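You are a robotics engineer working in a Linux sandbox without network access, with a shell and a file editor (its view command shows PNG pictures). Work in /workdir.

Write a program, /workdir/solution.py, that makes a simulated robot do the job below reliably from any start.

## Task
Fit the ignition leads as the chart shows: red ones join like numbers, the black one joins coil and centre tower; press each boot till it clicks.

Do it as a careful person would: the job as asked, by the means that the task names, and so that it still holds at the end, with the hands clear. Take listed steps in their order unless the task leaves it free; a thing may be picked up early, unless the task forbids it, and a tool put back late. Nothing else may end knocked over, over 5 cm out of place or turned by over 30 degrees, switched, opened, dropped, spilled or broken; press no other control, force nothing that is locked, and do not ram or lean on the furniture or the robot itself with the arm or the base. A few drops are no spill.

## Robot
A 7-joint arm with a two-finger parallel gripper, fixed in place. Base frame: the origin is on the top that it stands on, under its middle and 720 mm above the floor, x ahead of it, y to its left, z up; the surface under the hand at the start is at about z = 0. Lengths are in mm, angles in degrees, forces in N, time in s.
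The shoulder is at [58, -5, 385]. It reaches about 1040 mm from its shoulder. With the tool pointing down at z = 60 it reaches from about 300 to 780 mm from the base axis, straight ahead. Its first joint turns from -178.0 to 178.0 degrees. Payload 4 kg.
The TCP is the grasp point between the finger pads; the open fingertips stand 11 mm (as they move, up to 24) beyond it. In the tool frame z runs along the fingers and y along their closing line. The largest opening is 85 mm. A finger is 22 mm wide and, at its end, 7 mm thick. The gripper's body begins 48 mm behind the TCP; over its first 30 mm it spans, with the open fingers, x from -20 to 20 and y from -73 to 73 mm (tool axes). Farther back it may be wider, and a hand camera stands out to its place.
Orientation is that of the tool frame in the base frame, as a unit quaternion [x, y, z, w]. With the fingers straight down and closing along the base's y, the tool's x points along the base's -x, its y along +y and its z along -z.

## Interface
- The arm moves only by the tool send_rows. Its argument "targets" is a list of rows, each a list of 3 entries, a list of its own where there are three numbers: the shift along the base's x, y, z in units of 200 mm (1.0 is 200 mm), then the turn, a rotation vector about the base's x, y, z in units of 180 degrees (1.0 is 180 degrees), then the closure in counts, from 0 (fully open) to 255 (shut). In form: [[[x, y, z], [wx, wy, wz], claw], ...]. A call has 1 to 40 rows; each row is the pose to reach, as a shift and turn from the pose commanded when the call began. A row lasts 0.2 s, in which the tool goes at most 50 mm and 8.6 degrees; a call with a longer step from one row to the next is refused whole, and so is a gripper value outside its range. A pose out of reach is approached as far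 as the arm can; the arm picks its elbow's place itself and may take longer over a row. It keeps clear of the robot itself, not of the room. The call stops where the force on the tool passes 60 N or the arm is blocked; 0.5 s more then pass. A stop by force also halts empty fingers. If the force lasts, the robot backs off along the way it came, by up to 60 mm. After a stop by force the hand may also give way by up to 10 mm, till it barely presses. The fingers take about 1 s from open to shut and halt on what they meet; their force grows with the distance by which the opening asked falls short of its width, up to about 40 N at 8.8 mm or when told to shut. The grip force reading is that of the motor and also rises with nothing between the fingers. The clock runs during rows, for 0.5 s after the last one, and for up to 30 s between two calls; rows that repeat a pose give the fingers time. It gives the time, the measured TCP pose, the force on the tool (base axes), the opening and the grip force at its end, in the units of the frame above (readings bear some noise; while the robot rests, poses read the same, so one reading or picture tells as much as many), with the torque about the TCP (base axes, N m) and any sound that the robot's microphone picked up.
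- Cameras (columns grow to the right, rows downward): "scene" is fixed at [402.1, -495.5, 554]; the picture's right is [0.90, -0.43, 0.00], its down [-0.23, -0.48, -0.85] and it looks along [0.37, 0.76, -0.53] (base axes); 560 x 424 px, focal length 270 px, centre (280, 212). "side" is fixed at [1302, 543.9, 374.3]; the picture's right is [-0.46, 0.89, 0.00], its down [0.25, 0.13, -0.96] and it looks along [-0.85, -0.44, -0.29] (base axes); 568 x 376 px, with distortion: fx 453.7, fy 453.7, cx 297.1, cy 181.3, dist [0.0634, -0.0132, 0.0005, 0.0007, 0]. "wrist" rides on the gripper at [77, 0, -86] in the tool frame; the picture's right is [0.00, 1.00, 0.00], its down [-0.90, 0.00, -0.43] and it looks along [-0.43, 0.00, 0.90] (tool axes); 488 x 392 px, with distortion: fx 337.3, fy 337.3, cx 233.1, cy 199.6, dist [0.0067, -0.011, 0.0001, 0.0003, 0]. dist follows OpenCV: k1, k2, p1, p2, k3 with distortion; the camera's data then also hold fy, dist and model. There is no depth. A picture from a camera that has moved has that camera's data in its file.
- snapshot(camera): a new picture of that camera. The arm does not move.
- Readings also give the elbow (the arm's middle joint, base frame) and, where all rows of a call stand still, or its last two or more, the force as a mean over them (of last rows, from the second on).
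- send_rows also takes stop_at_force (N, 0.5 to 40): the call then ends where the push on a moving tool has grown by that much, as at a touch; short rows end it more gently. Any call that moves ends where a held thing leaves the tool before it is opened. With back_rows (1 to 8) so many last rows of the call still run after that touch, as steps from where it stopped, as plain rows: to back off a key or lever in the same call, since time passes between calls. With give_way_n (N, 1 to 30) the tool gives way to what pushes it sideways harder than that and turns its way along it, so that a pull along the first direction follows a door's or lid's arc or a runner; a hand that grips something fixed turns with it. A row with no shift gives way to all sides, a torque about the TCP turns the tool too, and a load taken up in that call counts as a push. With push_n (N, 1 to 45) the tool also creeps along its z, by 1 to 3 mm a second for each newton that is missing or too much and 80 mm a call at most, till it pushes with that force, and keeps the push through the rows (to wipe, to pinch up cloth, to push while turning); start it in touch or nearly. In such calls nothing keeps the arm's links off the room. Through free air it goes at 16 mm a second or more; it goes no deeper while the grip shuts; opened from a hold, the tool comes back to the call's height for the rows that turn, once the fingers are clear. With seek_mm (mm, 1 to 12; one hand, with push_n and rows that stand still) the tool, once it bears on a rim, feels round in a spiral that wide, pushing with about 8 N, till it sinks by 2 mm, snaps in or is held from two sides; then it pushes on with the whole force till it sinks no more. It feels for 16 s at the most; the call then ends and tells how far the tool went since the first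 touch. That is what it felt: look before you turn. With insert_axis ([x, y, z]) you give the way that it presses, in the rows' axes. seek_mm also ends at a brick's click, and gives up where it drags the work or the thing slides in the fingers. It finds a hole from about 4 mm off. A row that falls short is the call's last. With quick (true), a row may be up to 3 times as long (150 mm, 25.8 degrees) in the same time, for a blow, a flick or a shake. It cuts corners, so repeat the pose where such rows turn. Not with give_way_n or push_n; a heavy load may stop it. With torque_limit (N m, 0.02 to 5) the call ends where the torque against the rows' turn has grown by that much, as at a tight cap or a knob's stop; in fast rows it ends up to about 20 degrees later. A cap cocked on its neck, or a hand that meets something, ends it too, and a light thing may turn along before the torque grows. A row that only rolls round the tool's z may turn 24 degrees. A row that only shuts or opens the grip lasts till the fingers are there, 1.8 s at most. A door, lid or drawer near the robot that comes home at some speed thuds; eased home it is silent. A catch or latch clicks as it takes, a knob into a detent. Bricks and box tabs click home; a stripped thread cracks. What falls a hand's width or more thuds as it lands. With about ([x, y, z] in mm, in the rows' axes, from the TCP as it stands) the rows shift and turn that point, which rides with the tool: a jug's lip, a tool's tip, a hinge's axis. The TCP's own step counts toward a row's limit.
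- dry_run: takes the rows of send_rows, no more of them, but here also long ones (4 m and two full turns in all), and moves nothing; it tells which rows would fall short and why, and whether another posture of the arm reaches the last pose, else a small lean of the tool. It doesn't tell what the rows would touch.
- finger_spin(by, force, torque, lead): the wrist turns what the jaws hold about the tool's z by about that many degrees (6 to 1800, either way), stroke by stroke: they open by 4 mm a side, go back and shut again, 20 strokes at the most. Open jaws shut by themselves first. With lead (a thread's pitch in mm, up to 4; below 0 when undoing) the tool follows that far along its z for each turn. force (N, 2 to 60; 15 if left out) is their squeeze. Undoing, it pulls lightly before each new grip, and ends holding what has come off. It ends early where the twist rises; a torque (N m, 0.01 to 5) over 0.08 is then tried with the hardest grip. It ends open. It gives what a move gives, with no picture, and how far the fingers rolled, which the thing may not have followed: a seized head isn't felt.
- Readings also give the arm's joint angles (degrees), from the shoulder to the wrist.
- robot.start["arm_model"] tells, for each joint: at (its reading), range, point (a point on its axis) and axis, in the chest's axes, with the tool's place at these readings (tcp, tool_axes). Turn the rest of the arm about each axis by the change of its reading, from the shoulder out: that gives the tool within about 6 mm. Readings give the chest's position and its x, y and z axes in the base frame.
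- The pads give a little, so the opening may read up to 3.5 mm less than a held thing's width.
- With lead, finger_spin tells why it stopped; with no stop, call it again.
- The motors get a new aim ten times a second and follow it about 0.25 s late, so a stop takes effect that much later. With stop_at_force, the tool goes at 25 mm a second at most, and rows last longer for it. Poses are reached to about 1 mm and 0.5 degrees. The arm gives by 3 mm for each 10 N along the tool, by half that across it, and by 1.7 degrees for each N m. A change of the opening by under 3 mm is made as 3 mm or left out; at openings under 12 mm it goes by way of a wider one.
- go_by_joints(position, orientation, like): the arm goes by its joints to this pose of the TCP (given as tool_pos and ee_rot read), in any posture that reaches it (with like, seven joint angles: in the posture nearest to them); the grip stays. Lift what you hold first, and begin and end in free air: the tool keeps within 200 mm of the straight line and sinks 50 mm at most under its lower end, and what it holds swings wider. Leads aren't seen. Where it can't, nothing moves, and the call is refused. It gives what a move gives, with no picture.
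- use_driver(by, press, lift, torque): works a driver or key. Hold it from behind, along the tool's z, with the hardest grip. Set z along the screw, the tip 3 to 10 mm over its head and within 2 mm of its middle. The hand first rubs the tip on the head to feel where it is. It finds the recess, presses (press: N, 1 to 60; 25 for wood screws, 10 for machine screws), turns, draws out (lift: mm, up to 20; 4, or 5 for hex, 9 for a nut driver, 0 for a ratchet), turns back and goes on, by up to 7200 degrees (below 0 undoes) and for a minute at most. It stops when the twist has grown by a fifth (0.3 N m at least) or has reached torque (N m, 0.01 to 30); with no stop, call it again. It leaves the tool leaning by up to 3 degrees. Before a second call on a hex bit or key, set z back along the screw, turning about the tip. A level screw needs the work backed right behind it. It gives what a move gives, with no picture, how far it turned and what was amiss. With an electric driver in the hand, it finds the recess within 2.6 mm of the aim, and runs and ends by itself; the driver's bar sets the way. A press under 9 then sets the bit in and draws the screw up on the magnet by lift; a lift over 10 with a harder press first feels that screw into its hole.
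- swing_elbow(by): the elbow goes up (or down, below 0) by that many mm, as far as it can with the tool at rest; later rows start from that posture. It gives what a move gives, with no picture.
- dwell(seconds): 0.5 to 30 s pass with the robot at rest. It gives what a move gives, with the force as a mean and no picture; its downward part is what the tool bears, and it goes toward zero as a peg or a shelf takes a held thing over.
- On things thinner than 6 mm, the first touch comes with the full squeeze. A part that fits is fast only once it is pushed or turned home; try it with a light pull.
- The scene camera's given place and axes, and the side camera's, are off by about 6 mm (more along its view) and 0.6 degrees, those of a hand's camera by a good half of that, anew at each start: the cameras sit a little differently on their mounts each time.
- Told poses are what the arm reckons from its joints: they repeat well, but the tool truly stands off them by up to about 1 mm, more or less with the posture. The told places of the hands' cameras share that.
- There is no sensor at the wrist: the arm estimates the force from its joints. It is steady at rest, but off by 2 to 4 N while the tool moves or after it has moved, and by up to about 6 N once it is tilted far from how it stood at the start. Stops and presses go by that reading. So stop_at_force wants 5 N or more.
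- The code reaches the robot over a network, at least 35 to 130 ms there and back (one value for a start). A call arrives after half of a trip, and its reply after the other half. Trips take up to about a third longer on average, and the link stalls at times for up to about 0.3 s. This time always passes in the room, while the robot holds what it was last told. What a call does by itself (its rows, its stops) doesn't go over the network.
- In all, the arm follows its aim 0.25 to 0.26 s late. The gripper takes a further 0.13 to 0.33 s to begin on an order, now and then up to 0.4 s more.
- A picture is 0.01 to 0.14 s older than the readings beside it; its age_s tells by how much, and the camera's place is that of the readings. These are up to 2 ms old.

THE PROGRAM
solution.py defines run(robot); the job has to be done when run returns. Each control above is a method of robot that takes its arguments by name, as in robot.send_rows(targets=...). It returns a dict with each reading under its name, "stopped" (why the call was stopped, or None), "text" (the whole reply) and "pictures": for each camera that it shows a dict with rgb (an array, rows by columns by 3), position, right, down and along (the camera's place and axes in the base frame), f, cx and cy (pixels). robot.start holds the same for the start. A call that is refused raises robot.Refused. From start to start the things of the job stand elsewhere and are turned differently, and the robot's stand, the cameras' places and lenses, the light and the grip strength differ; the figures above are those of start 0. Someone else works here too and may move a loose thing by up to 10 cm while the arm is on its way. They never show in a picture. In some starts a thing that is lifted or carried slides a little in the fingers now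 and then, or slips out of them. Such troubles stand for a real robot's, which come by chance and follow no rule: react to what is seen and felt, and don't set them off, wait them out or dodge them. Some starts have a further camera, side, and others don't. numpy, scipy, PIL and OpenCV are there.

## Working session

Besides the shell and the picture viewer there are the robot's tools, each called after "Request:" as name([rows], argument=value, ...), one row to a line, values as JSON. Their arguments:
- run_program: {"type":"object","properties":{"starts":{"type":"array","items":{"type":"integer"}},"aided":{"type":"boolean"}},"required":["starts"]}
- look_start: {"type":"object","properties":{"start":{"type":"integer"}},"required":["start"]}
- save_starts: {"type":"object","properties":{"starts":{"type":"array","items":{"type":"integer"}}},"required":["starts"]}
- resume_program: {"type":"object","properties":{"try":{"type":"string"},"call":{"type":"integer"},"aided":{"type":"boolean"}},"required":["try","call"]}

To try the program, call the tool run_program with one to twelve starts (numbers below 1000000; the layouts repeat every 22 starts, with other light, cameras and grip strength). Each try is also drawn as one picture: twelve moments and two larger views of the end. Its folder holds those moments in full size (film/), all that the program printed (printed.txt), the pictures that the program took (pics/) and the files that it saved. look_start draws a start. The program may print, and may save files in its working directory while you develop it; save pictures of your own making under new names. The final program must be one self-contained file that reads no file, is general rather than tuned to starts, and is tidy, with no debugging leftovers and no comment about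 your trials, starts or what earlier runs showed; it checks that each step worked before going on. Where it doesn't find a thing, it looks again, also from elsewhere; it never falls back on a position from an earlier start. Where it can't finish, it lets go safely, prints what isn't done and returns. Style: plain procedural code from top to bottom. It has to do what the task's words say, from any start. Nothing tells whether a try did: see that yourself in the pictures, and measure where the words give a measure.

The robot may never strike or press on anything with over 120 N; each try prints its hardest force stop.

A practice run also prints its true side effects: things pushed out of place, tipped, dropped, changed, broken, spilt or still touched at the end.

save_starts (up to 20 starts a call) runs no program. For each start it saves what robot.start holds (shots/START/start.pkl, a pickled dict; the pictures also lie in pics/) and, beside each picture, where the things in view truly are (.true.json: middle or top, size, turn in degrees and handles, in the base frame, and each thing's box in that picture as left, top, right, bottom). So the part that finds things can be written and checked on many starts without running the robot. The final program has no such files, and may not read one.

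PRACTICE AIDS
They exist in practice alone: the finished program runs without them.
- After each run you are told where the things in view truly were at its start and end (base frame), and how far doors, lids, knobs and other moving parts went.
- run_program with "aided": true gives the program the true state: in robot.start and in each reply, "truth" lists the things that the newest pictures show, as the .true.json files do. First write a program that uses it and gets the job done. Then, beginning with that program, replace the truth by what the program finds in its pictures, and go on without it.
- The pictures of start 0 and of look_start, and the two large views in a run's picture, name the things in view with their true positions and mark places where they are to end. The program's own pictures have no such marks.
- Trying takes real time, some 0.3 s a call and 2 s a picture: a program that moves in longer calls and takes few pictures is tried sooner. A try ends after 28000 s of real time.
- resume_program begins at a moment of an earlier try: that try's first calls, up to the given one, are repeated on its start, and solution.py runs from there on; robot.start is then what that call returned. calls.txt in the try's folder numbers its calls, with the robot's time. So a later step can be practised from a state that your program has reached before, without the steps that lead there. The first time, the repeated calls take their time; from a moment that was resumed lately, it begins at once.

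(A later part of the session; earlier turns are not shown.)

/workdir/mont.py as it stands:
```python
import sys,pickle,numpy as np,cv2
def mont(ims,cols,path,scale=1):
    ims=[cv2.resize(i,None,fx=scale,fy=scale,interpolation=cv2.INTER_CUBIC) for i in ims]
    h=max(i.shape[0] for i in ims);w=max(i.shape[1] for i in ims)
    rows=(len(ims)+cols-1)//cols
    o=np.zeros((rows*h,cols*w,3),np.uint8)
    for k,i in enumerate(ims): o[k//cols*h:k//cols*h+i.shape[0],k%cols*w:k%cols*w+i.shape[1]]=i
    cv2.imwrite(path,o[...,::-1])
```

View /workdir/m.png

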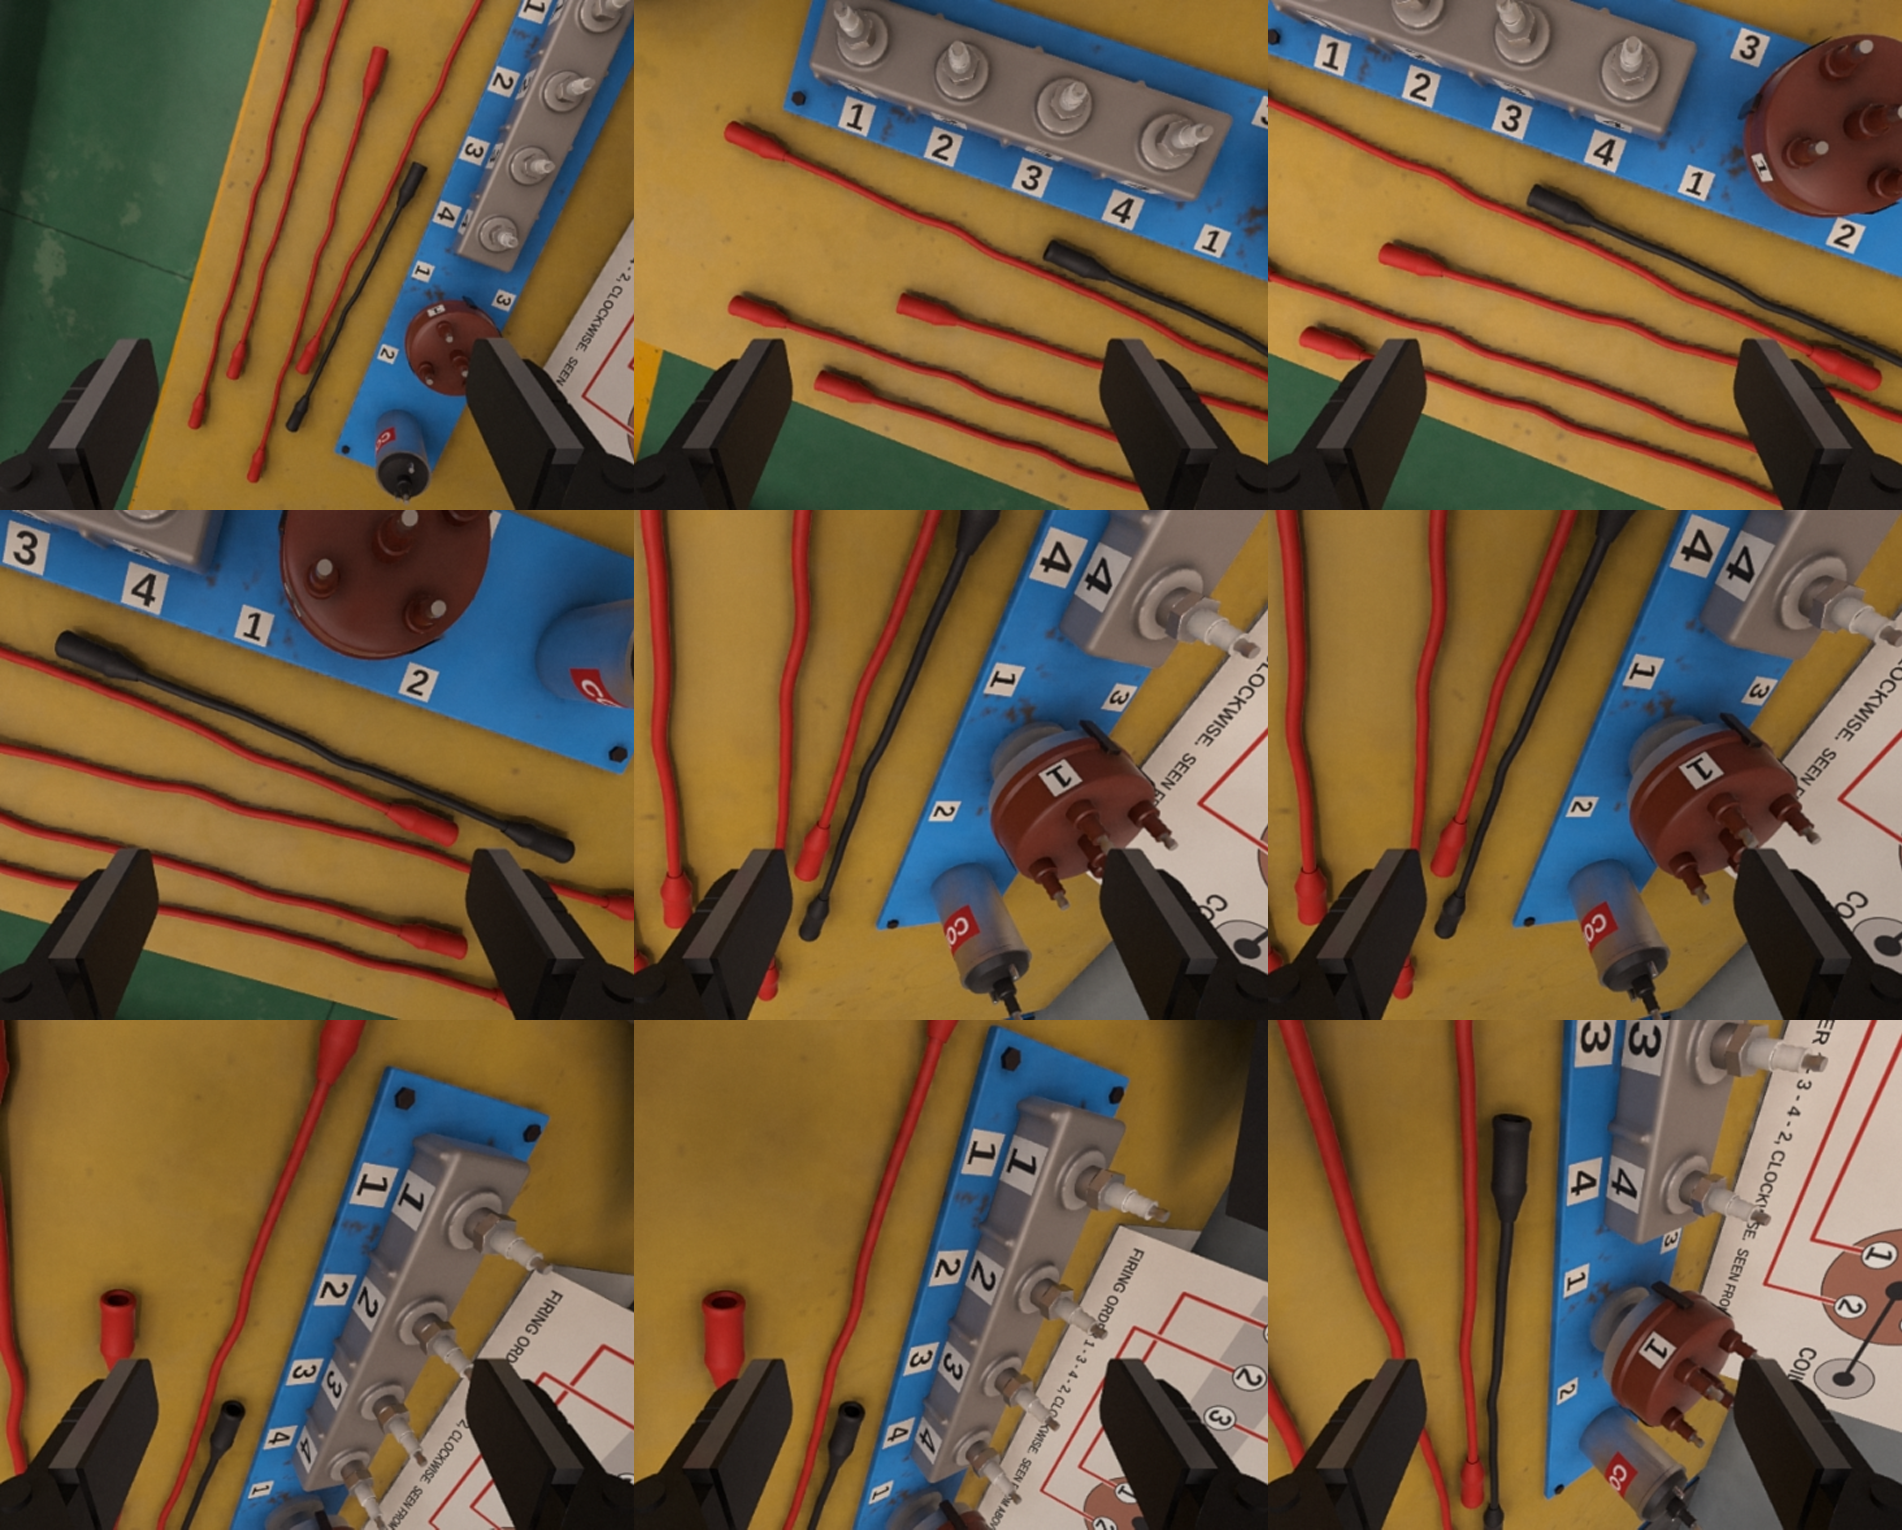

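View /workdir/runs/003_start0/film.png

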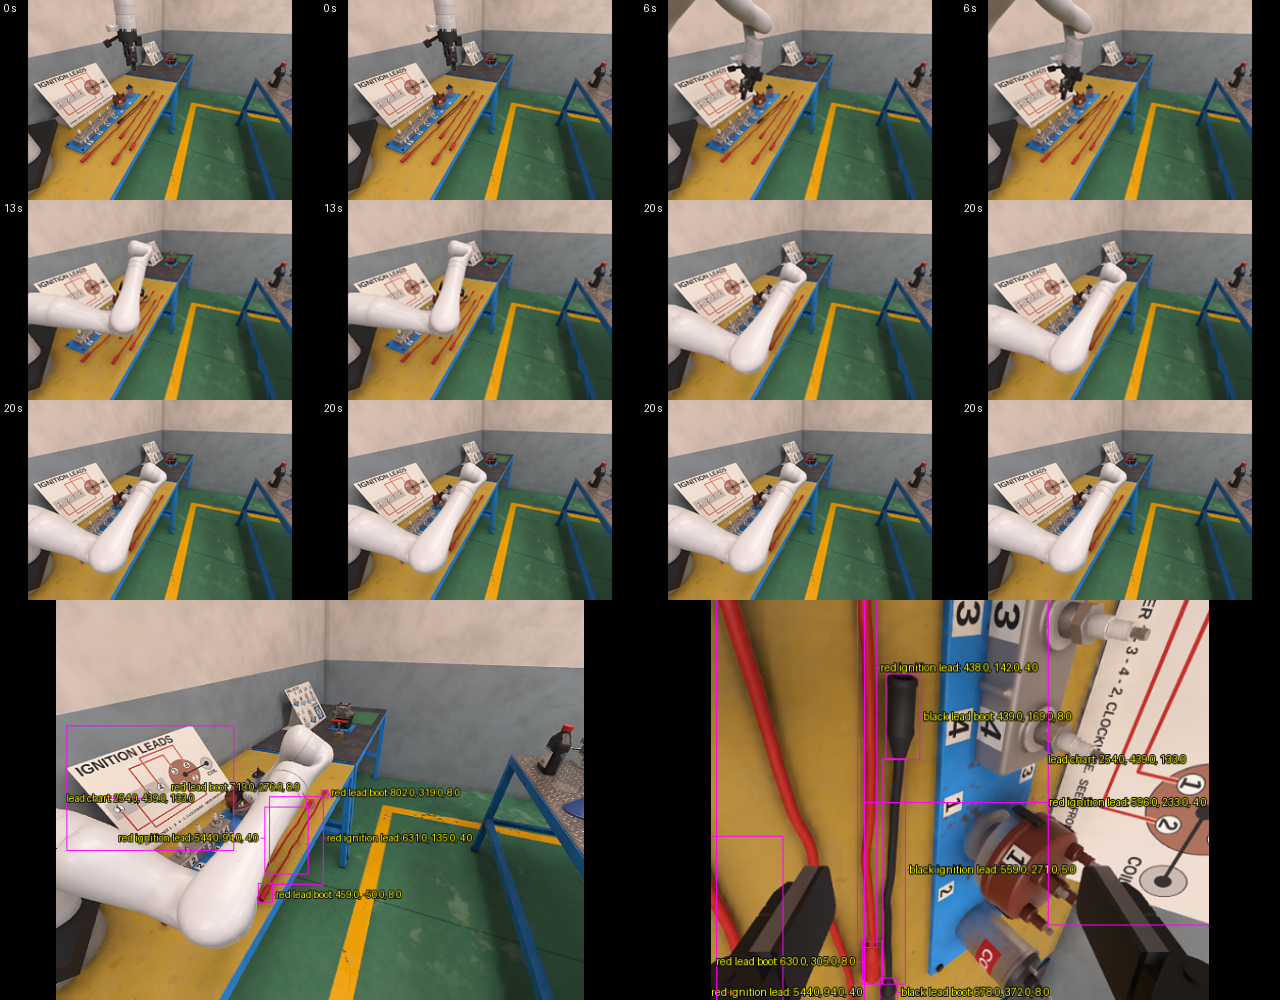

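```bash
cd /workdir; cat runs/003_start0/calls.txt | cut -c1-200 | head -12; python3 - <<'E'
import pickle,numpy as np
from scipy.spatial.transform import Rotation as Rot
for i in (0,1,5,9):
    s=pickle.load(open(f'shots/{i}/start.pkl','rb'))
    m=s['arm_model']
    pts=np.array(m['point']);ax=np.array(m['axis']);tcp=np.array(m['tcp']);T=np.array(m['tool_axes']).T
    # zero config
    q=-np.radians(m['at'])
    R=np.eye(3);t=np.zeros(3);P=[];A=[]
    for j in range(7):
        P.append(R@pts[j]+t);A.append(R@ax[j])
        Rj=Rot.from_rotvec(ax[j]/np.linalg.norm(ax[j])*q[j]).as_matrix()
        t=R@(pts[j]-Rj@pts[j])+t;R=R@Rj
    print(np.round(np.c_[P,A],2),R@tcp+t,np.round(R@T,3),m['range'])
    w=s['pictures']['wrist'];Rt=Rot.from_quat(s['ee_rot']).as_matrix()
    print(Rt.T@(w['position']-np.array(s['tool_pos'])),Rt.T@w['along'],Rt.T@w['right'],w['f'],w['cx'],w['cy'],w['dist'])
E
```

```text
1 0.1 s dry_run
2 2.5 s send_rows
3 2.6 s snapshot
4 2.7 s dry_run
5 5.9 s send_rows
6 6.0 s snapshot
7 6.1 s dry_run
8 7.6 s send_rows
9 7.7 s snapshot
10 7.8 s dry_run
11 9.2 s send_rows
12 9.3 s snapshot
[[  60.      0.   -128.3     0.      0.      1.  ]
 [  60.04   -5.39   -0.     -0.      1.      0.  ]
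 [  59.96  -11.74  210.41    0.     -0.     -1.  ]
 [  59.87   -5.37  420.79   -0.      1.     -0.  ]
 [  59.86    1.07  629.28    0.     -0.     -1.  ]
 [  59.91    1.16  735.26   -0.      1.     -0.  ]
 [  59.92    1.35  902.66    0.     -0.     -1.  ]] [  59.93103382    1.36604542 1044.75803131] [[-1.  0. -0.]
 [-0. -1.  0.]
 [-0.  0.  1.]] [[-175.0, 175.0], [-126.0, 126.0], [-175.0, 175.0], [2.0, 145.0], [-175.0, 175.0], [-117.0, 117.0], [-175.0, 175.0]]
[ 77.13051951  -0.37501397 -85.35550553] [-0.42979547 -0.00106646  0.90296193] [-2.99802601e-04  1.00000120e+00  1.09860100e-03] 337.3 233.1 199.6 [ 0.0067 -0.011   0.0001  0.0003  0.    ]
[[  60.      0.   -128.3     0.      0.      1.  ]
 [  59.99   -5.33    0.      0.      1.      0.  ]
 [  60.    -11.78  210.46    0.      0.     -1.  ]
 [  59.93   -5.36  420.78    0.      1.      0.  ]
 [  59.93    0.96  629.28    0.      0.     -1.  ]
 [  59.89    1.15  735.19    0.      1.      0.  ]
 [  59.9     1.34  902.69    0.      0.     -1.  ]] [  59.88674527    1.35526806 1044.68507398] [[-1. -0. -0.]
 [ 0. -1. -0.]
 [-0. -0.  1.]] [[-175.0, 175.0], [-126.0, 126.0], [-175.0, 175.0], [2.0, 145.0], [-175.0, 175.0], [-117.0, 117.0], [-175.0, 175.0]]
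[ 77.5   0.5 -85.3] [-4.291e-01 -5.000e-04  9.033e-01] [-1.1e-03  1.0e+00  1.0e-04] 337.3 233.1 199.6 [ 0.0067 -0.011   0.0001  0.0003  0.    ]
[[  60.      0.   -128.3     0.      0.      1.  ]
 [  59.98   -5.39    0.      0.      1.      0.  ]
 [  60.02  -11.76  210.43    0.     -0.     -1.  ]
 [  59.99   -5.39  420.75    0.      1.     -0.  ]
 [  59.89    1.05  629.14    0.     -0.     -1.  ]
 [  59.97    1.19  735.09    0.      1.     -0.  ]
 [  59.9     1.38  902.49   -0.     -0.     -1.  ]] [  59.89823141    1.40260992 1044.58991859] [[-1. -0.  0.]
 [ 0. -1.  0.]
 [ 0.  0.  1.]] [[-175.0, 175.0], [-126.0, 126.0], [-175.0, 175.0], [2.0, 145.0], [-175.0, 175.0], [-117.0, 117.0], [-175.0, 175.0]]
[ 76.6  -1.1 -85.4] [-0.4312  0.      0.9023] [-8.e-04  1.e+00 -4.e-04] 337.3 233.1 199.6 [ 0.0067 -0.011   0.0001  0.0003  0.    ]
[[  60.      0.   -128.3     0.      0.      1.  ]
 [  60.04   -5.39    0.      0.      1.      0.  ]
 [  59.98  -11.74  210.42   -0.     -0.     -1.  ]
 [  60.02   -5.36  420.74    0.      1.     -0.  ]
 [  60.      0.98  629.21   -0.     -0.     -1.  ]
 [  59.97    1.21  735.12   -0.      1.      0.  ]
 [  59.97    1.37  902.62   -0.     -0.     -1.  ]] [  59.92433138    1.43978439 1044.62057012] [[-1. -0.  0.]
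 [ 0. -1.  0.]
 [ 0.  0.  1.]] [[-175.0, 175.0], [-126.0, 126.0], [-175.0, 175.0], [2.0, 145.0], [-175.0, 175.0], [-117.0, 117.0], [-175.0, 175.0]]
[ 76.9   0.8 -85.3] [-0.4298  0.      0.903 ] [3.e-04 1.e+00 2.e-04] 337.3 233.1 199.6 [ 0.0067 -0.011   0.0001  0.0003  0.    ]
```

```bash
mkdir -p /workdir/dev; cd /workdir; cat > dev/kin.py <<'E'
import numpy as np, pickle, time, cv2
from scipy.spatial.transform import Rotation as Rot
UP=np.array([0,0,1.])
CAM_P=np.array([77.,0,-85.4]); _s,_c=0.4305,0.9026
CAM_R=np.array([[0,1,0],[-_c,0,-_s],[-_s,0,_c]]).T
SH=np.array([60,0,384.8]); L1,L2,L3=420.8,314.4,309.4
QLO=np.array([-175,-126,-175,2,-175,-117,-175.]); QHI=np.array([175,126,175,145,175,117,175.])
FLIP=np.diag([-1.,-1,1])
def unit(v):
    v=np.asarray(v,float); return v/np.maximum(np.linalg.norm(v,axis=-1,keepdims=True),1e-9)
def wrap(a): return (a+180)%360-180
def ik(p,R,sw=np.radians(np.arange(-90,91,5))):
    w=p-L3*R[:,2]-SH; d=np.linalg.norm(w)
    c4=(d*d-L1*L1-L2*L2)/(2*L1*L2)
    if abs(c4)>=1: return np.zeros((0,7)),np.zeros(0)
    q4=np.arccos(c4); n=w/d
    a=(L1*L1-L2*L2+d*d)/(2*d); h=np.sqrt(L1*L1-a*a)
    e1=unit(UP-n*n[2]); e2=np.cross(n,e1)
    E=a*n+h*(np.cos(sw)[:,None]*e1+np.sin(sw)[:,None]*e2)
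    z3=E/L1; z4=(w-E)/L2; y=unit(np.cross(z3,z4))
    R3=np.stack([np.cross(y,z3),y,z3],-1); R4=np.stack([np.cross(y,z4),y,z4],-1)
    W=np.swapaxes(R4,1,2)@(R@FLIP)
    def zyz(M,s):
        return np.arctan2(s*M[:,1,2],s*M[:,0,2]),s*np.arccos(np.clip(M[:,2,2],-1,1)),np.arctan2(s*M[:,2,1],-s*M[:,2,0])
    out=[];S=[]
    for s2 in (1,-1):
        a1,a2,a3=zyz(R3,1); b1,b2,b3=zyz(W,s2)
        out.append(np.degrees(np.c_[a1,a2,-a3,np.full(len(sw),q4),-b1,b2,-b3]));S.append(sw)
    return np.vstack(out),np.degrees(np.concatenate(S))
def margin(q): return np.minimum(q-QLO,QHI-q).min(-1)
def best_q(p,R):
    Q,S=ik(p,R)
    if not len(Q): return None
    m=margin(Q); cost=np.abs(S)/30+np.maximum(0,25-m)/5+1000*(m<3)+(Q[:,5]<0)*1
    k=np.argmin(cost)
    return Q[k] if cost[k]<1000 else None
def cam_pose(eye,at,down):
    z=unit(np.array(at)-np.array(eye,float)); x=unit(np.cross(down,z)); y=np.cross(z,x)
    Rt=np.array([x,y,z]).T@CAM_R.T
    return np.array(eye)-Rt@CAM_P,Rt
def project(pic,X):
    X=np.asarray(X,float); d=X-pic['position']
    z=d@pic['along']; x=d@pic['right']/z; y=d@pic['down']/z
    k=pic.get('dist')
    if k is not None:
        r2=x*x+y*y; g=1+k[0]*r2+k[1]*r2*r2
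        x,y=x*g+2*k[2]*x*y+k[3]*(r2+2*x*x),y*g+k[2]*(r2+2*y*y)+2*k[3]*x*y
    return np.stack([pic['f']*x+pic['cx'],pic.get('fy',pic['f'])*y+pic['cy']],-1)
def rays(pic,uv):
    uv=np.asarray(uv,float); x0=(uv[...,0]-pic['cx'])/pic['f']; y0=(uv[...,1]-pic['cy'])/pic.get('fy',pic['f'])
    x,y=x0,y0; k=pic.get('dist')
    if k is not None:
        for _ in range(4):
            r2=x*x+y*y; g=1+k[0]*r2+k[1]*r2*r2
            x,y=(x0-2*k[2]*x*y-k[3]*(r2+2*x*x))/g,(y0-k[2]*(r2+2*y*y)-2*k[3]*x*y)/g
    return unit(x[...,None]*pic['right']+y[...,None]*pic['down']+pic['along'])
class Arm:
    def __init__(s,robot):
        s.r=robot; s.o=robot.start; s.sync(); s.g=0; s.log=[]
    def sync(s):
        s.P=np.array(s.o['tool_pos']); s.R=Rot.from_quat(s.o['ee_rot']).as_matrix()
    def say(s,tag):
        o=s.o; print(tag,o['time_s'],o['tool_pos'],'F',o['contact_force'],'M',o['moment'],'w',o['width'],o['grasp_force'],'q',o['joint angles'],o['stopped'],[l for l in o['text'].split('\n') if l.split(':')[0] not in('time_s','tool_pos','ee_rot','contact_force','moment','width','grasp_force','joint angles','elbow','chest position','chest axes',"joints allow a turn about the tool's z of")])
    def jump(s,p,R):
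        q=best_q(p,R)
        if q is None: print('no ik',p); return False
        try: s.o=s.r.go_by_joints(position=list(map(float,p)),orientation=list(Rot.from_matrix(R).as_quat()),like=list(q))
        except s.r.Refused as e: print('refused',e); return False
        s.say('jump'); print('   like',q.round(0),'want',np.round(p,1)); s.P,s.R=np.array(p,float),R
        if s.o['stopped']: s.sync()
        return True
    def move(s,p=None,R=None,g=None,step=30,deg=7,hold=1,**kw):
        p=s.P if p is None else np.array(p,float); R=s.R if R is None else R
        if g is not None: s.g=g
        rv=Rot.from_matrix(R@s.R.T).as_rotvec()
        n=int(max(1,np.ceil(np.linalg.norm(p-s.P)/step),np.ceil(np.degrees(np.linalg.norm(rv))/deg)))
        rows=[[list((p-s.P)*k/n/200),list(rv*k/n/np.pi),s.g] for k in range(1,n+1)]
        rows+=[rows[-1]]*hold
        s.o=s.r.send_rows(targets=rows,**kw); s.say('move'); s.P,s.R=p,R
        if s.o['stopped'] or 'out of reach' in s.o['text']: s.sync()
    def snap(s,cam='wrist'):
        o=s.r.snapshot(camera=cam); pic=dict(o['pictures'][cam]); pic['cam']=cam
        pic['P']=np.array(s.o['tool_pos']); pic['R']=Rot.from_quat(s.o['ee_rot']).as_matrix(); pic['width']=s.o['width']; pic['truth']=o.get('truth')
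        s.log.append(pic); return pic
    def save(s): pickle.dump(s.log,open('log.pkl','wb'))
E
cat > dev/e2.py <<'E'
def run(robot):
    a=Arm(robot)
    u=unit([np.cos(np.radians(42)),np.sin(np.radians(42)),0]); v=np.cross(UP,u)
    cap=np.array([520,340,0.]); Z=UP
    def view(e,t,d):
        if a.jump(*cam_pose(e,t,d)): a.snap()
    view(cap-120*u-60*v+560*Z,cap-80*u-60*v,v)
    view(cap-220*u-30*v+400*Z,cap-200*u+60*Z,u)
    view(cap-100*u-10*v+380*Z,cap-80*u+60*Z,u)
    view(cap+20*u-0*v+340*Z,cap+60*u+60*Z,u)
    view(cap+40*u-30*v+340*Z,cap+40*u-40*v+60*Z,-v)
    view(cap-180*u-30*v+340*Z,cap-180*u-40*v+60*Z,-v)
    view(cap-20*u-140*v+260*Z,cap+30*u+80*Z,Z)
    view(cap-220*u-170*v+250*Z,cap-190*u+60*Z,Z)
    view(cap-20*u-170*v+170*Z,cap+30*u+100*Z,Z)
    view(cap-230*u-180*v+150*Z,cap-200*u+80*Z,Z)
    sc=robot.start['pictures']['scene']
    p=sc['position']+300*sc['along']-90*Z
    for yaw in (0,90):
        x=Rot.from_euler('z',yaw,degrees=True).apply(-sc['right']); 
        R=np.c_[x,np.cross(-Z,x),-Z]
        a.jump(p,R); a.snap('scene')
    a.move(g=200,hold=6); a.snap('scene'); a.snap()
    for g in (150,170,185,220,255):
        a.move(g=g,hold=5); a.snap()
    a.save()
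E
cat dev/kin.py dev/e2.py > solution.py
```

```text
(no output)
```

Request:
run_program(starts=[0])

```text
start 0: the program ran to its end; ended at 83 s after 35 calls; force stops 0; side effects: none; picture: runs/004_start0/film.png
truly, at the start (base frame, mm): red ignition lead middle [631.0, 135.0, 4.0]; red lead boot middle [459.0, -50.0, 8.0], turned 137.0 degrees; red lead boot middle [802.0, 319.0, 8.0], turned 137.0 degrees; red ignition lead middle [544.0, 94.0, 4.0]; red lead boot middle [370.0, -88.0, 8.0], turned 136.0 degrees; red lead boot middle [719.0, 276.0, 8.0], turned 136.0 degrees; red ignition lead middle [596.0, 233.0, 4.0]; red lead boot middle [427.0, 45.0, 8.0], turned 138.0 degrees; red lead boot middle [765.0, 420.0, 8.0], turned 138.0 degrees; red ignition lead middle [438.0, 142.0, 4.0]; red lead boot middle [245.0, -20.0, 8.0], turned 130.0 degrees; red lead boot middle [630.0, 305.0, 8.0], turned 130.0 degrees; black ignition lead middle [559.0, 271.0, 5.0]; black lead boot middle [439.0, 169.0, 8.0], turned 130.0 degrees; black lead boot middle [678.0, 372.0, 8.0], turned 130.0 degrees
truly, at the end (base frame, mm): red ignition lead middle [631.0, 135.0, 4.0]; red lead boot middle [459.0, -50.0, 8.0], turned 137.0 degrees; red lead boot middle [802.0, 319.0, 8.0], turned 137.0 degrees; red ignition lead middle [544.0, 94.0, 4.0]; red lead boot middle [370.0, -88.0, 8.0], turned 136.0 degrees; red lead boot middle [719.0, 276.0, 8.0], turned 136.0 degrees; red ignition lead middle [596.0, 233.0, 4.0]; red lead boot middle [427.0, 45.0, 8.0], turned 138.0 degrees; red lead boot middle [765.0, 420.0, 8.0], turned 138.0 degrees; red ignition lead middle [438.0, 142.0, 4.0]; red lead boot middle [245.0, -20.0, 8.0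], turned 130.0 degrees; red lead boot middle [630.0, 305.0, 8.0], turned 130.0 degrees; black ignition lead middle [559.0, 271.0, 5.0]; black lead boot middle [439.0, 169.0, 8.0], turned 130.0 degrees; black lead boot middle [678.0, 372.0, 8.0], turned 130.0 degrees
1. ]
jump 36.5 [430.8, 169.7, 230.9] F [1.5, -0.2, -2.7] M [0.21, 0.33, 0.03] w 85.3 0.1 q [10.4, 33.9, 1.0, 100.3, -23.1, 61.1, 136.7] None []
   like [ 10.  34.   0. 100. -23.  61. 136.] want [430.8 170.  231. ]
jump 48.4 [562.5, 310.4, 196.0] F [-0.7, 0.3, -1.0] M [-0.25, -0.08, 0.15] w 85.3 0.1 q [24.9, 48.6, 1.1, 73.4, -17.5, 58.7, -82.6] None []
   like [ 24.  49.   0.  73. -17.  59. -83.] want [562.5 310.8 195.9]
jump 51.0 [418.3, 149.8, 190.6] F [0.5, -0.3, -2.6] M [0.05, 0.07, 0.0] w 85.3 0.0 q [10.2, 32.4, 0.1, 111.2, -22.4, 45.0, -51.2] None []
   like [ 10.  32.  -0. 111. -22.  45. -51.] want [418.2 149.9 190.4]
jump 53.8 [570.0, 303.7, 159.4] F [-0.7, -1.5, -1.4] M [0.19, -0.21, -0.23] w 85.3 0.1 q [10.2, 61.4, -0.7, 68.3, -43.8, 70.3, -52.3] None []
   like [ 11.  61.   0.  68. -44.  71. -52.] want [569.4 303.6 159.9]
jump 56.4 [407.8, 148.5, 140.6] F [0.8, 0.4, -2.2] M [0.3, 0.24, 0.1] w 85.3 0.1 q [-3.9, 51.2, 0.0, 103.2, -39.0, 61.6, -23.4] None []
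   like [ -4.  51.  -0. 103. -39.  61. -23.] want [407.9 149.  141.1]
jump 63.7 [512.2, -266.1, 304.8] F [0.2, 0.9, -0.6] M [-0.26, 0.13, -0.05] w 85.3 0.0 q [-2.5, 41.0, 52.2, 79.7, -32.5, 75.2, -149.5] None []
   like [  -3.   42.   52.   79.  -33.   75. -150.] want [ 511.8 -266.2  304.6]
jump 67.9 [511.5, -266.3, 304.4] F [1.2, 1.2, 0.2] M [-0.28, 0.17, 0.02] w 85.3 0.1 q [-28.6, 33.8, 3.4, 78.8, -1.9, 67.6, -83.4] None []
   like [-31.  34.  -0.  79.   0.  67. -85.] want [ 511.8 -266.2  304.6]
move 71.2 [511.5, -266.2, 304.2] F [1.3, 1.2, 0.2] M [-0.29, 0.18, 0.0] w 17.9 0.1 q [-28.6, 33.8, 3.5, 78.8, -1.9, 67.6, -83.4] None ['mean force: [1.25, 1.26, 0.15]']
move 73.6 [511.5, -266.2, 304.2] F [1.2, 1.2, 0.2] M [-0.27, 0.18, 0.01] w 34.8 0.1 q [-28.5, 33.8, 3.5, 78.8, -1.9, 67.6, -83.4] None ['mean force: [1.27, 1.25, 0.18]']
move 76.3 [511.5, -266.2, 304.2] F [1.2, 1.3, 0.2] M [-0.29, 0.17, 0.01] w 28.1 0.0 q [-28.6, 33.8, 3.5, 78.8, -1.9, 67.6, -83.4] None ['mean force: [1.26, 1.24, 0.17]']
move 78.4 [511.5, -266.2, 304.1] F [1.2, 1.3, 0.2] M [-0.28, 0.16, 0.01] w 22.9 0.0 q [-28.6, 33.8, 3.5, 78.8, -1.9, 67.6, -83.4] None ['mean force: [1.24, 1.25, 0.18]']
move 80.8 [511.5, -266.1, 304.1] F [1.3, 1.3, 0.2] M [-0.29, 0.17, 0.01] w 12.0 0.0 q [-28.5, 33.8, 3.5, 78.8, -1.9, 67.6, -83.4] None ['mean force: [1.24, 1.25, 0.2]']
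move 83.1 [511.5, -266.1, 304.0] F [1.3, 1.3, 0.2] M [-0.29, 0.17, 0.0] w 0.0 32.7 q [-28.5, 33.8, 3.5, 78.8, -1.9, 67.6, -83.4] None ['mean force: [1.25, 1.27, 0.21]']
```

```bash
cd /workdir; python3 -c "
from mont import *
L=pickle.load(open('runs/004_start0/log.pkl','rb'))
print(len(L),[l['cam'] for l in L])
mont([l['rgb'] for l in L[:9]],3,'m.png',1.3)
mont([l['rgb'][:260,130:430] for l in L if l['cam']=='scene'],3,'m2.png',2.2)
"
```

```text
18 ['wrist', 'wrist', 'wrist', 'wrist', 'wrist', 'wrist', 'wrist', 'wrist', 'wrist', 'scene', 'scene', 'scene', 'wrist', 'wrist', 'wrist', 'wrist', 'wrist', 'wrist']
```

View /workdir/m.png

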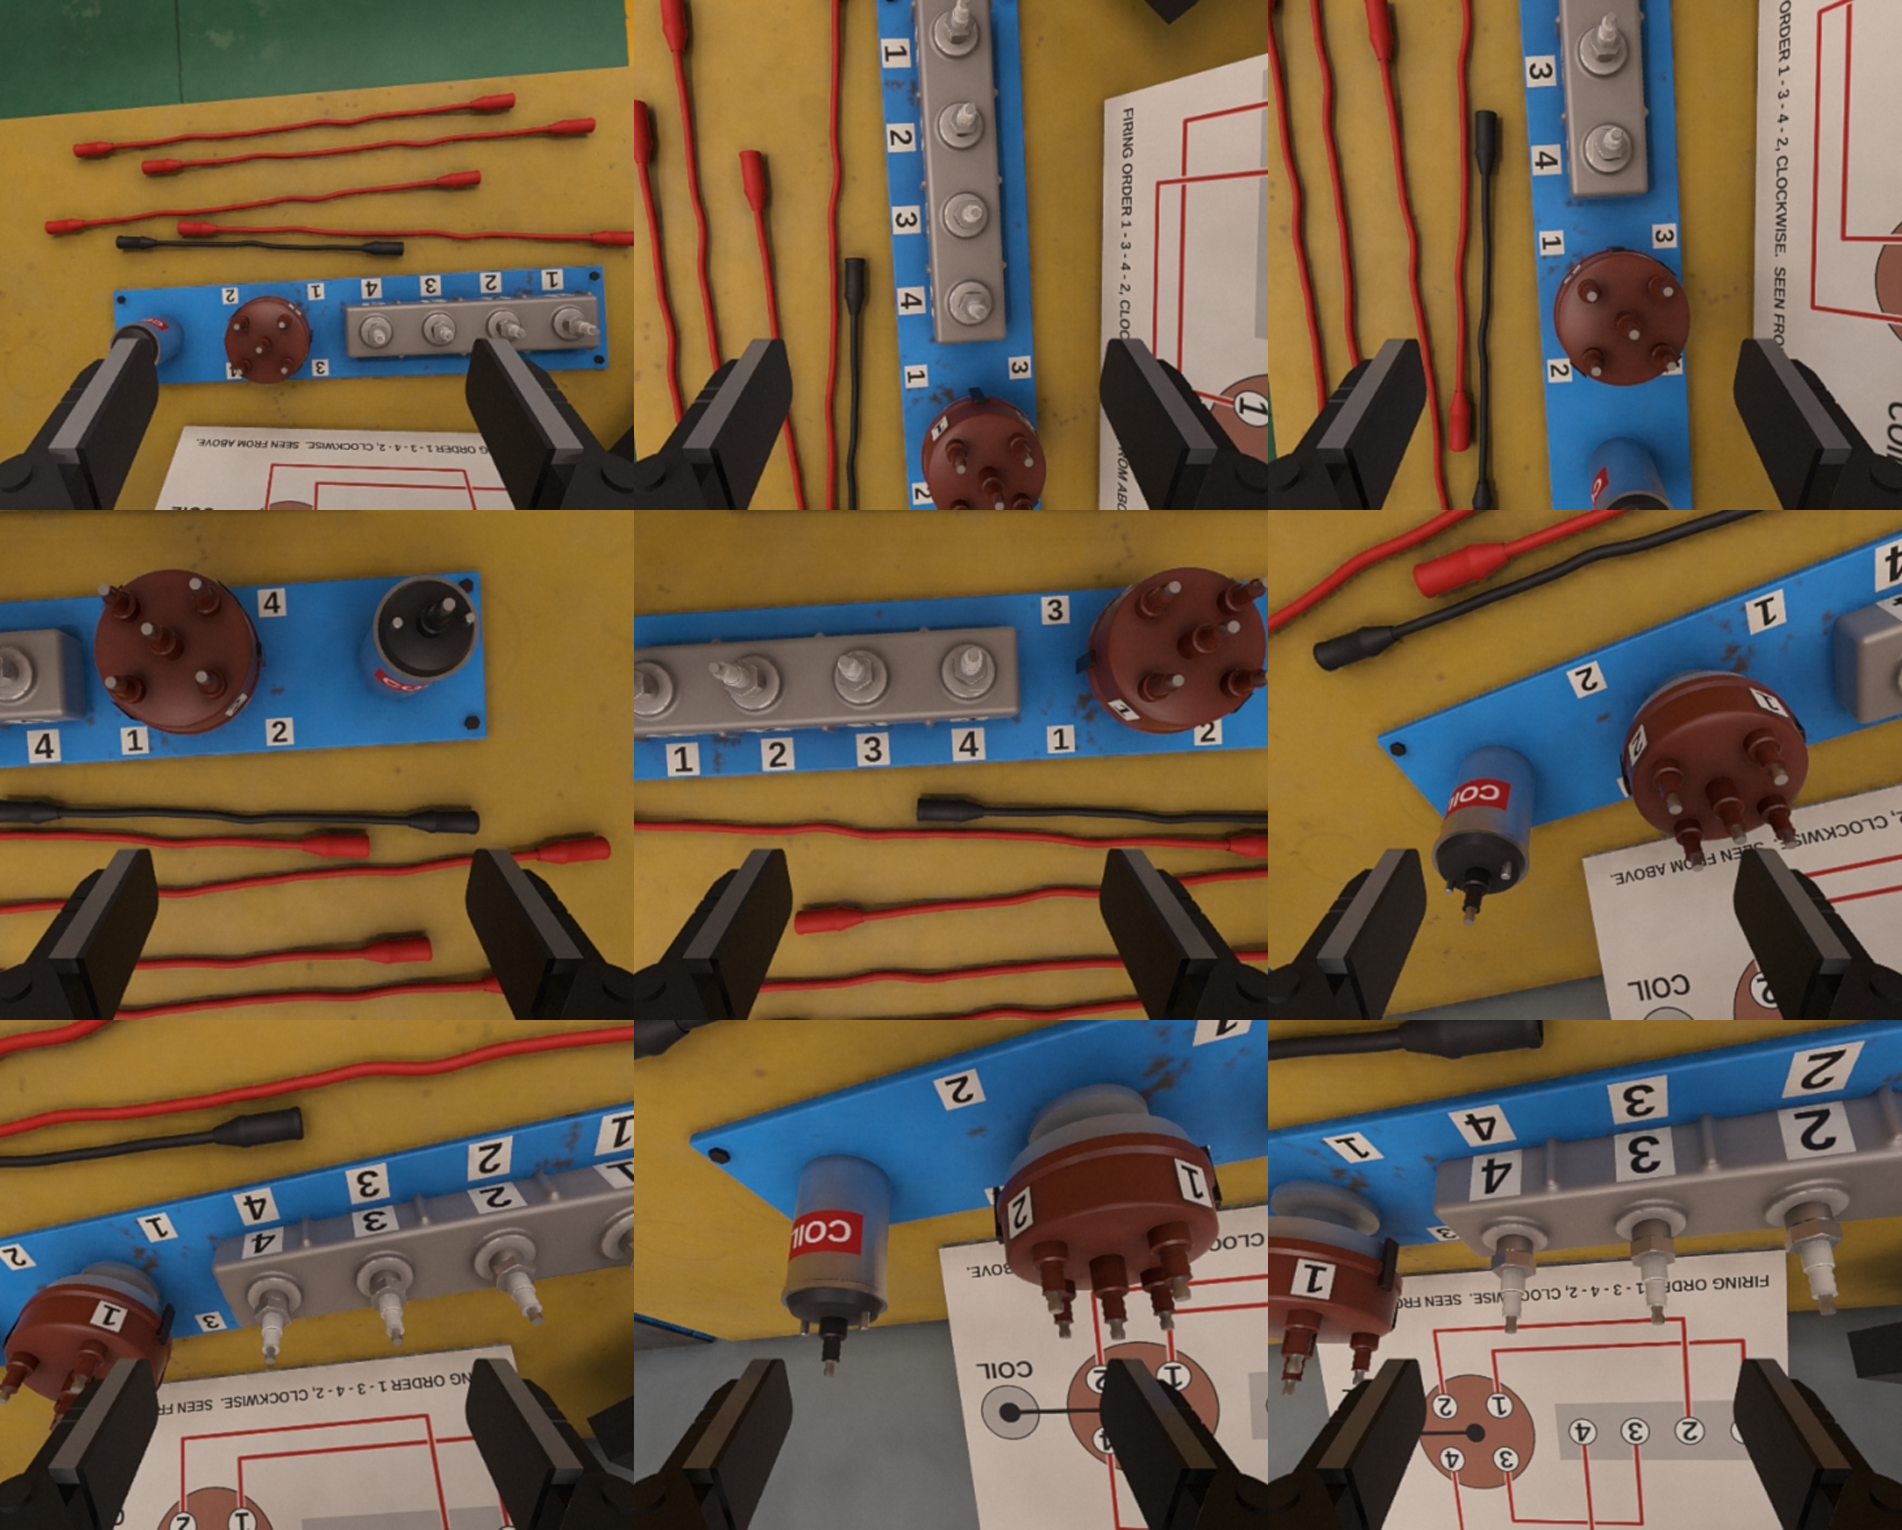

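View /workdir/m2.png

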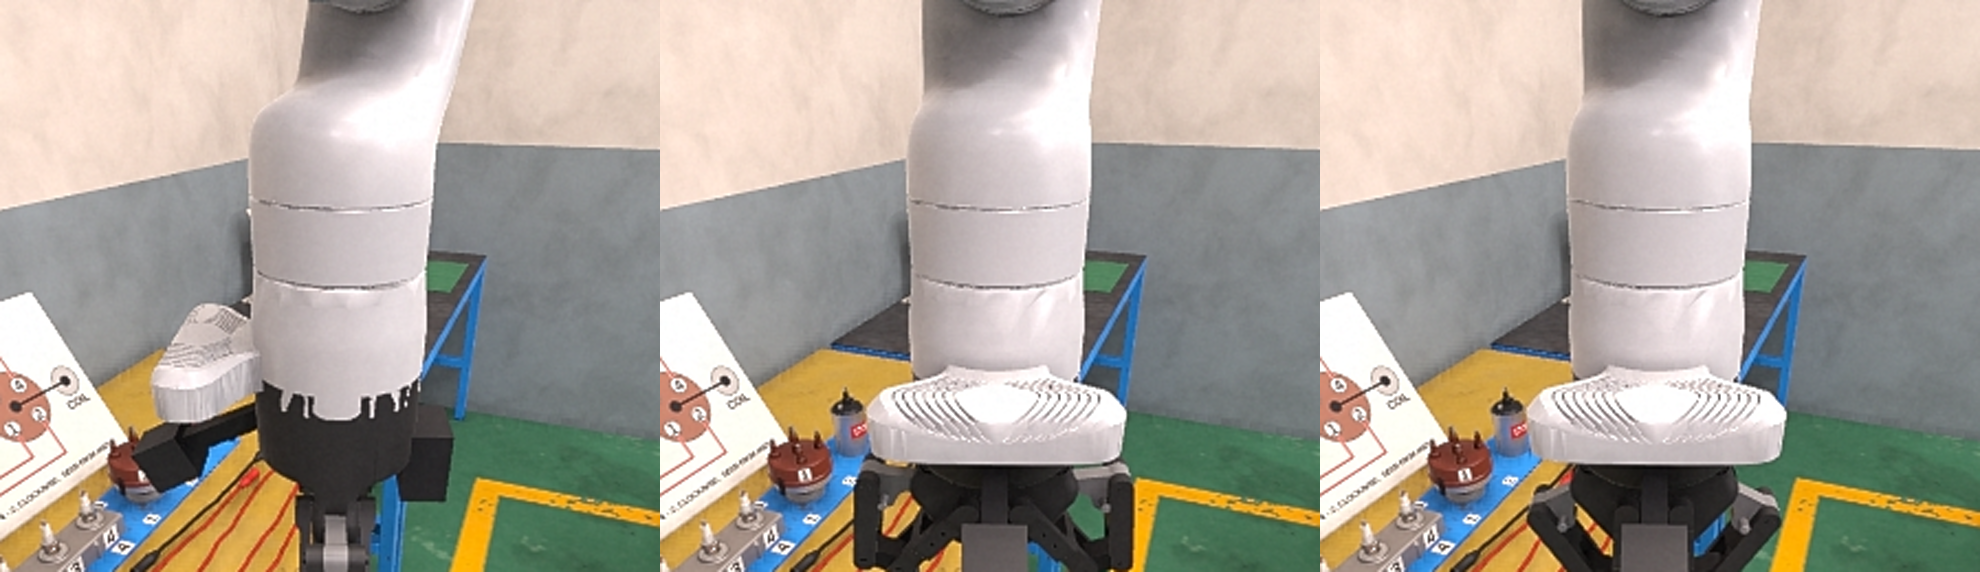

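```bash
cd /workdir; cat > dev/t1.py <<'E'
import sys; sys.path[:0]=['dev','.']
from kin import *; from mont import mont
L=pickle.load(open('runs/004_start0/log.pkl','rb'))
ims=[]
for pic,ax in ((L[9],0),(L[10],1),(L[11],1)):
    # rectify onto the tool plane
    s=2.2; a=np.arange(-110,130,1/s); z=np.arange(-260,40,1/s)
    A,Z=np.meshgrid(a,z)
    X=pic['P']+A[...,None]*pic['R'][:,ax]+Z[...,None]*pic['R'][:,2]
    uv=project(pic,X).astype(np.float32)
    im=cv2.remap(pic['rgb'],uv[...,0],uv[...,1],cv2.INTER_CUBIC)
    im=(255*(im/255.)**0.6).astype(np.uint8)
    for k in range(-100,130,20):
        x=int((k+110)*s); cv2.line(im,(x,0),(x,999),(0,255,255),1); cv2.putText(im,str(k),(x,12),0,.4,(255,0,0))
    for k in range(-260,40,20):
        y=int((k+260)*s); cv2.line(im,(0,y),(999,y),(0,255,255),1); cv2.putText(im,str(k),(0,y),0,.4,(255,0,0))
    ims.append(im)
mont(ims,3,'m2.png')
mont([l['rgb'] for l in L[12:18]],3,'m.png',1)
E
python3 dev/t1.py
```

```text
(no output)
```

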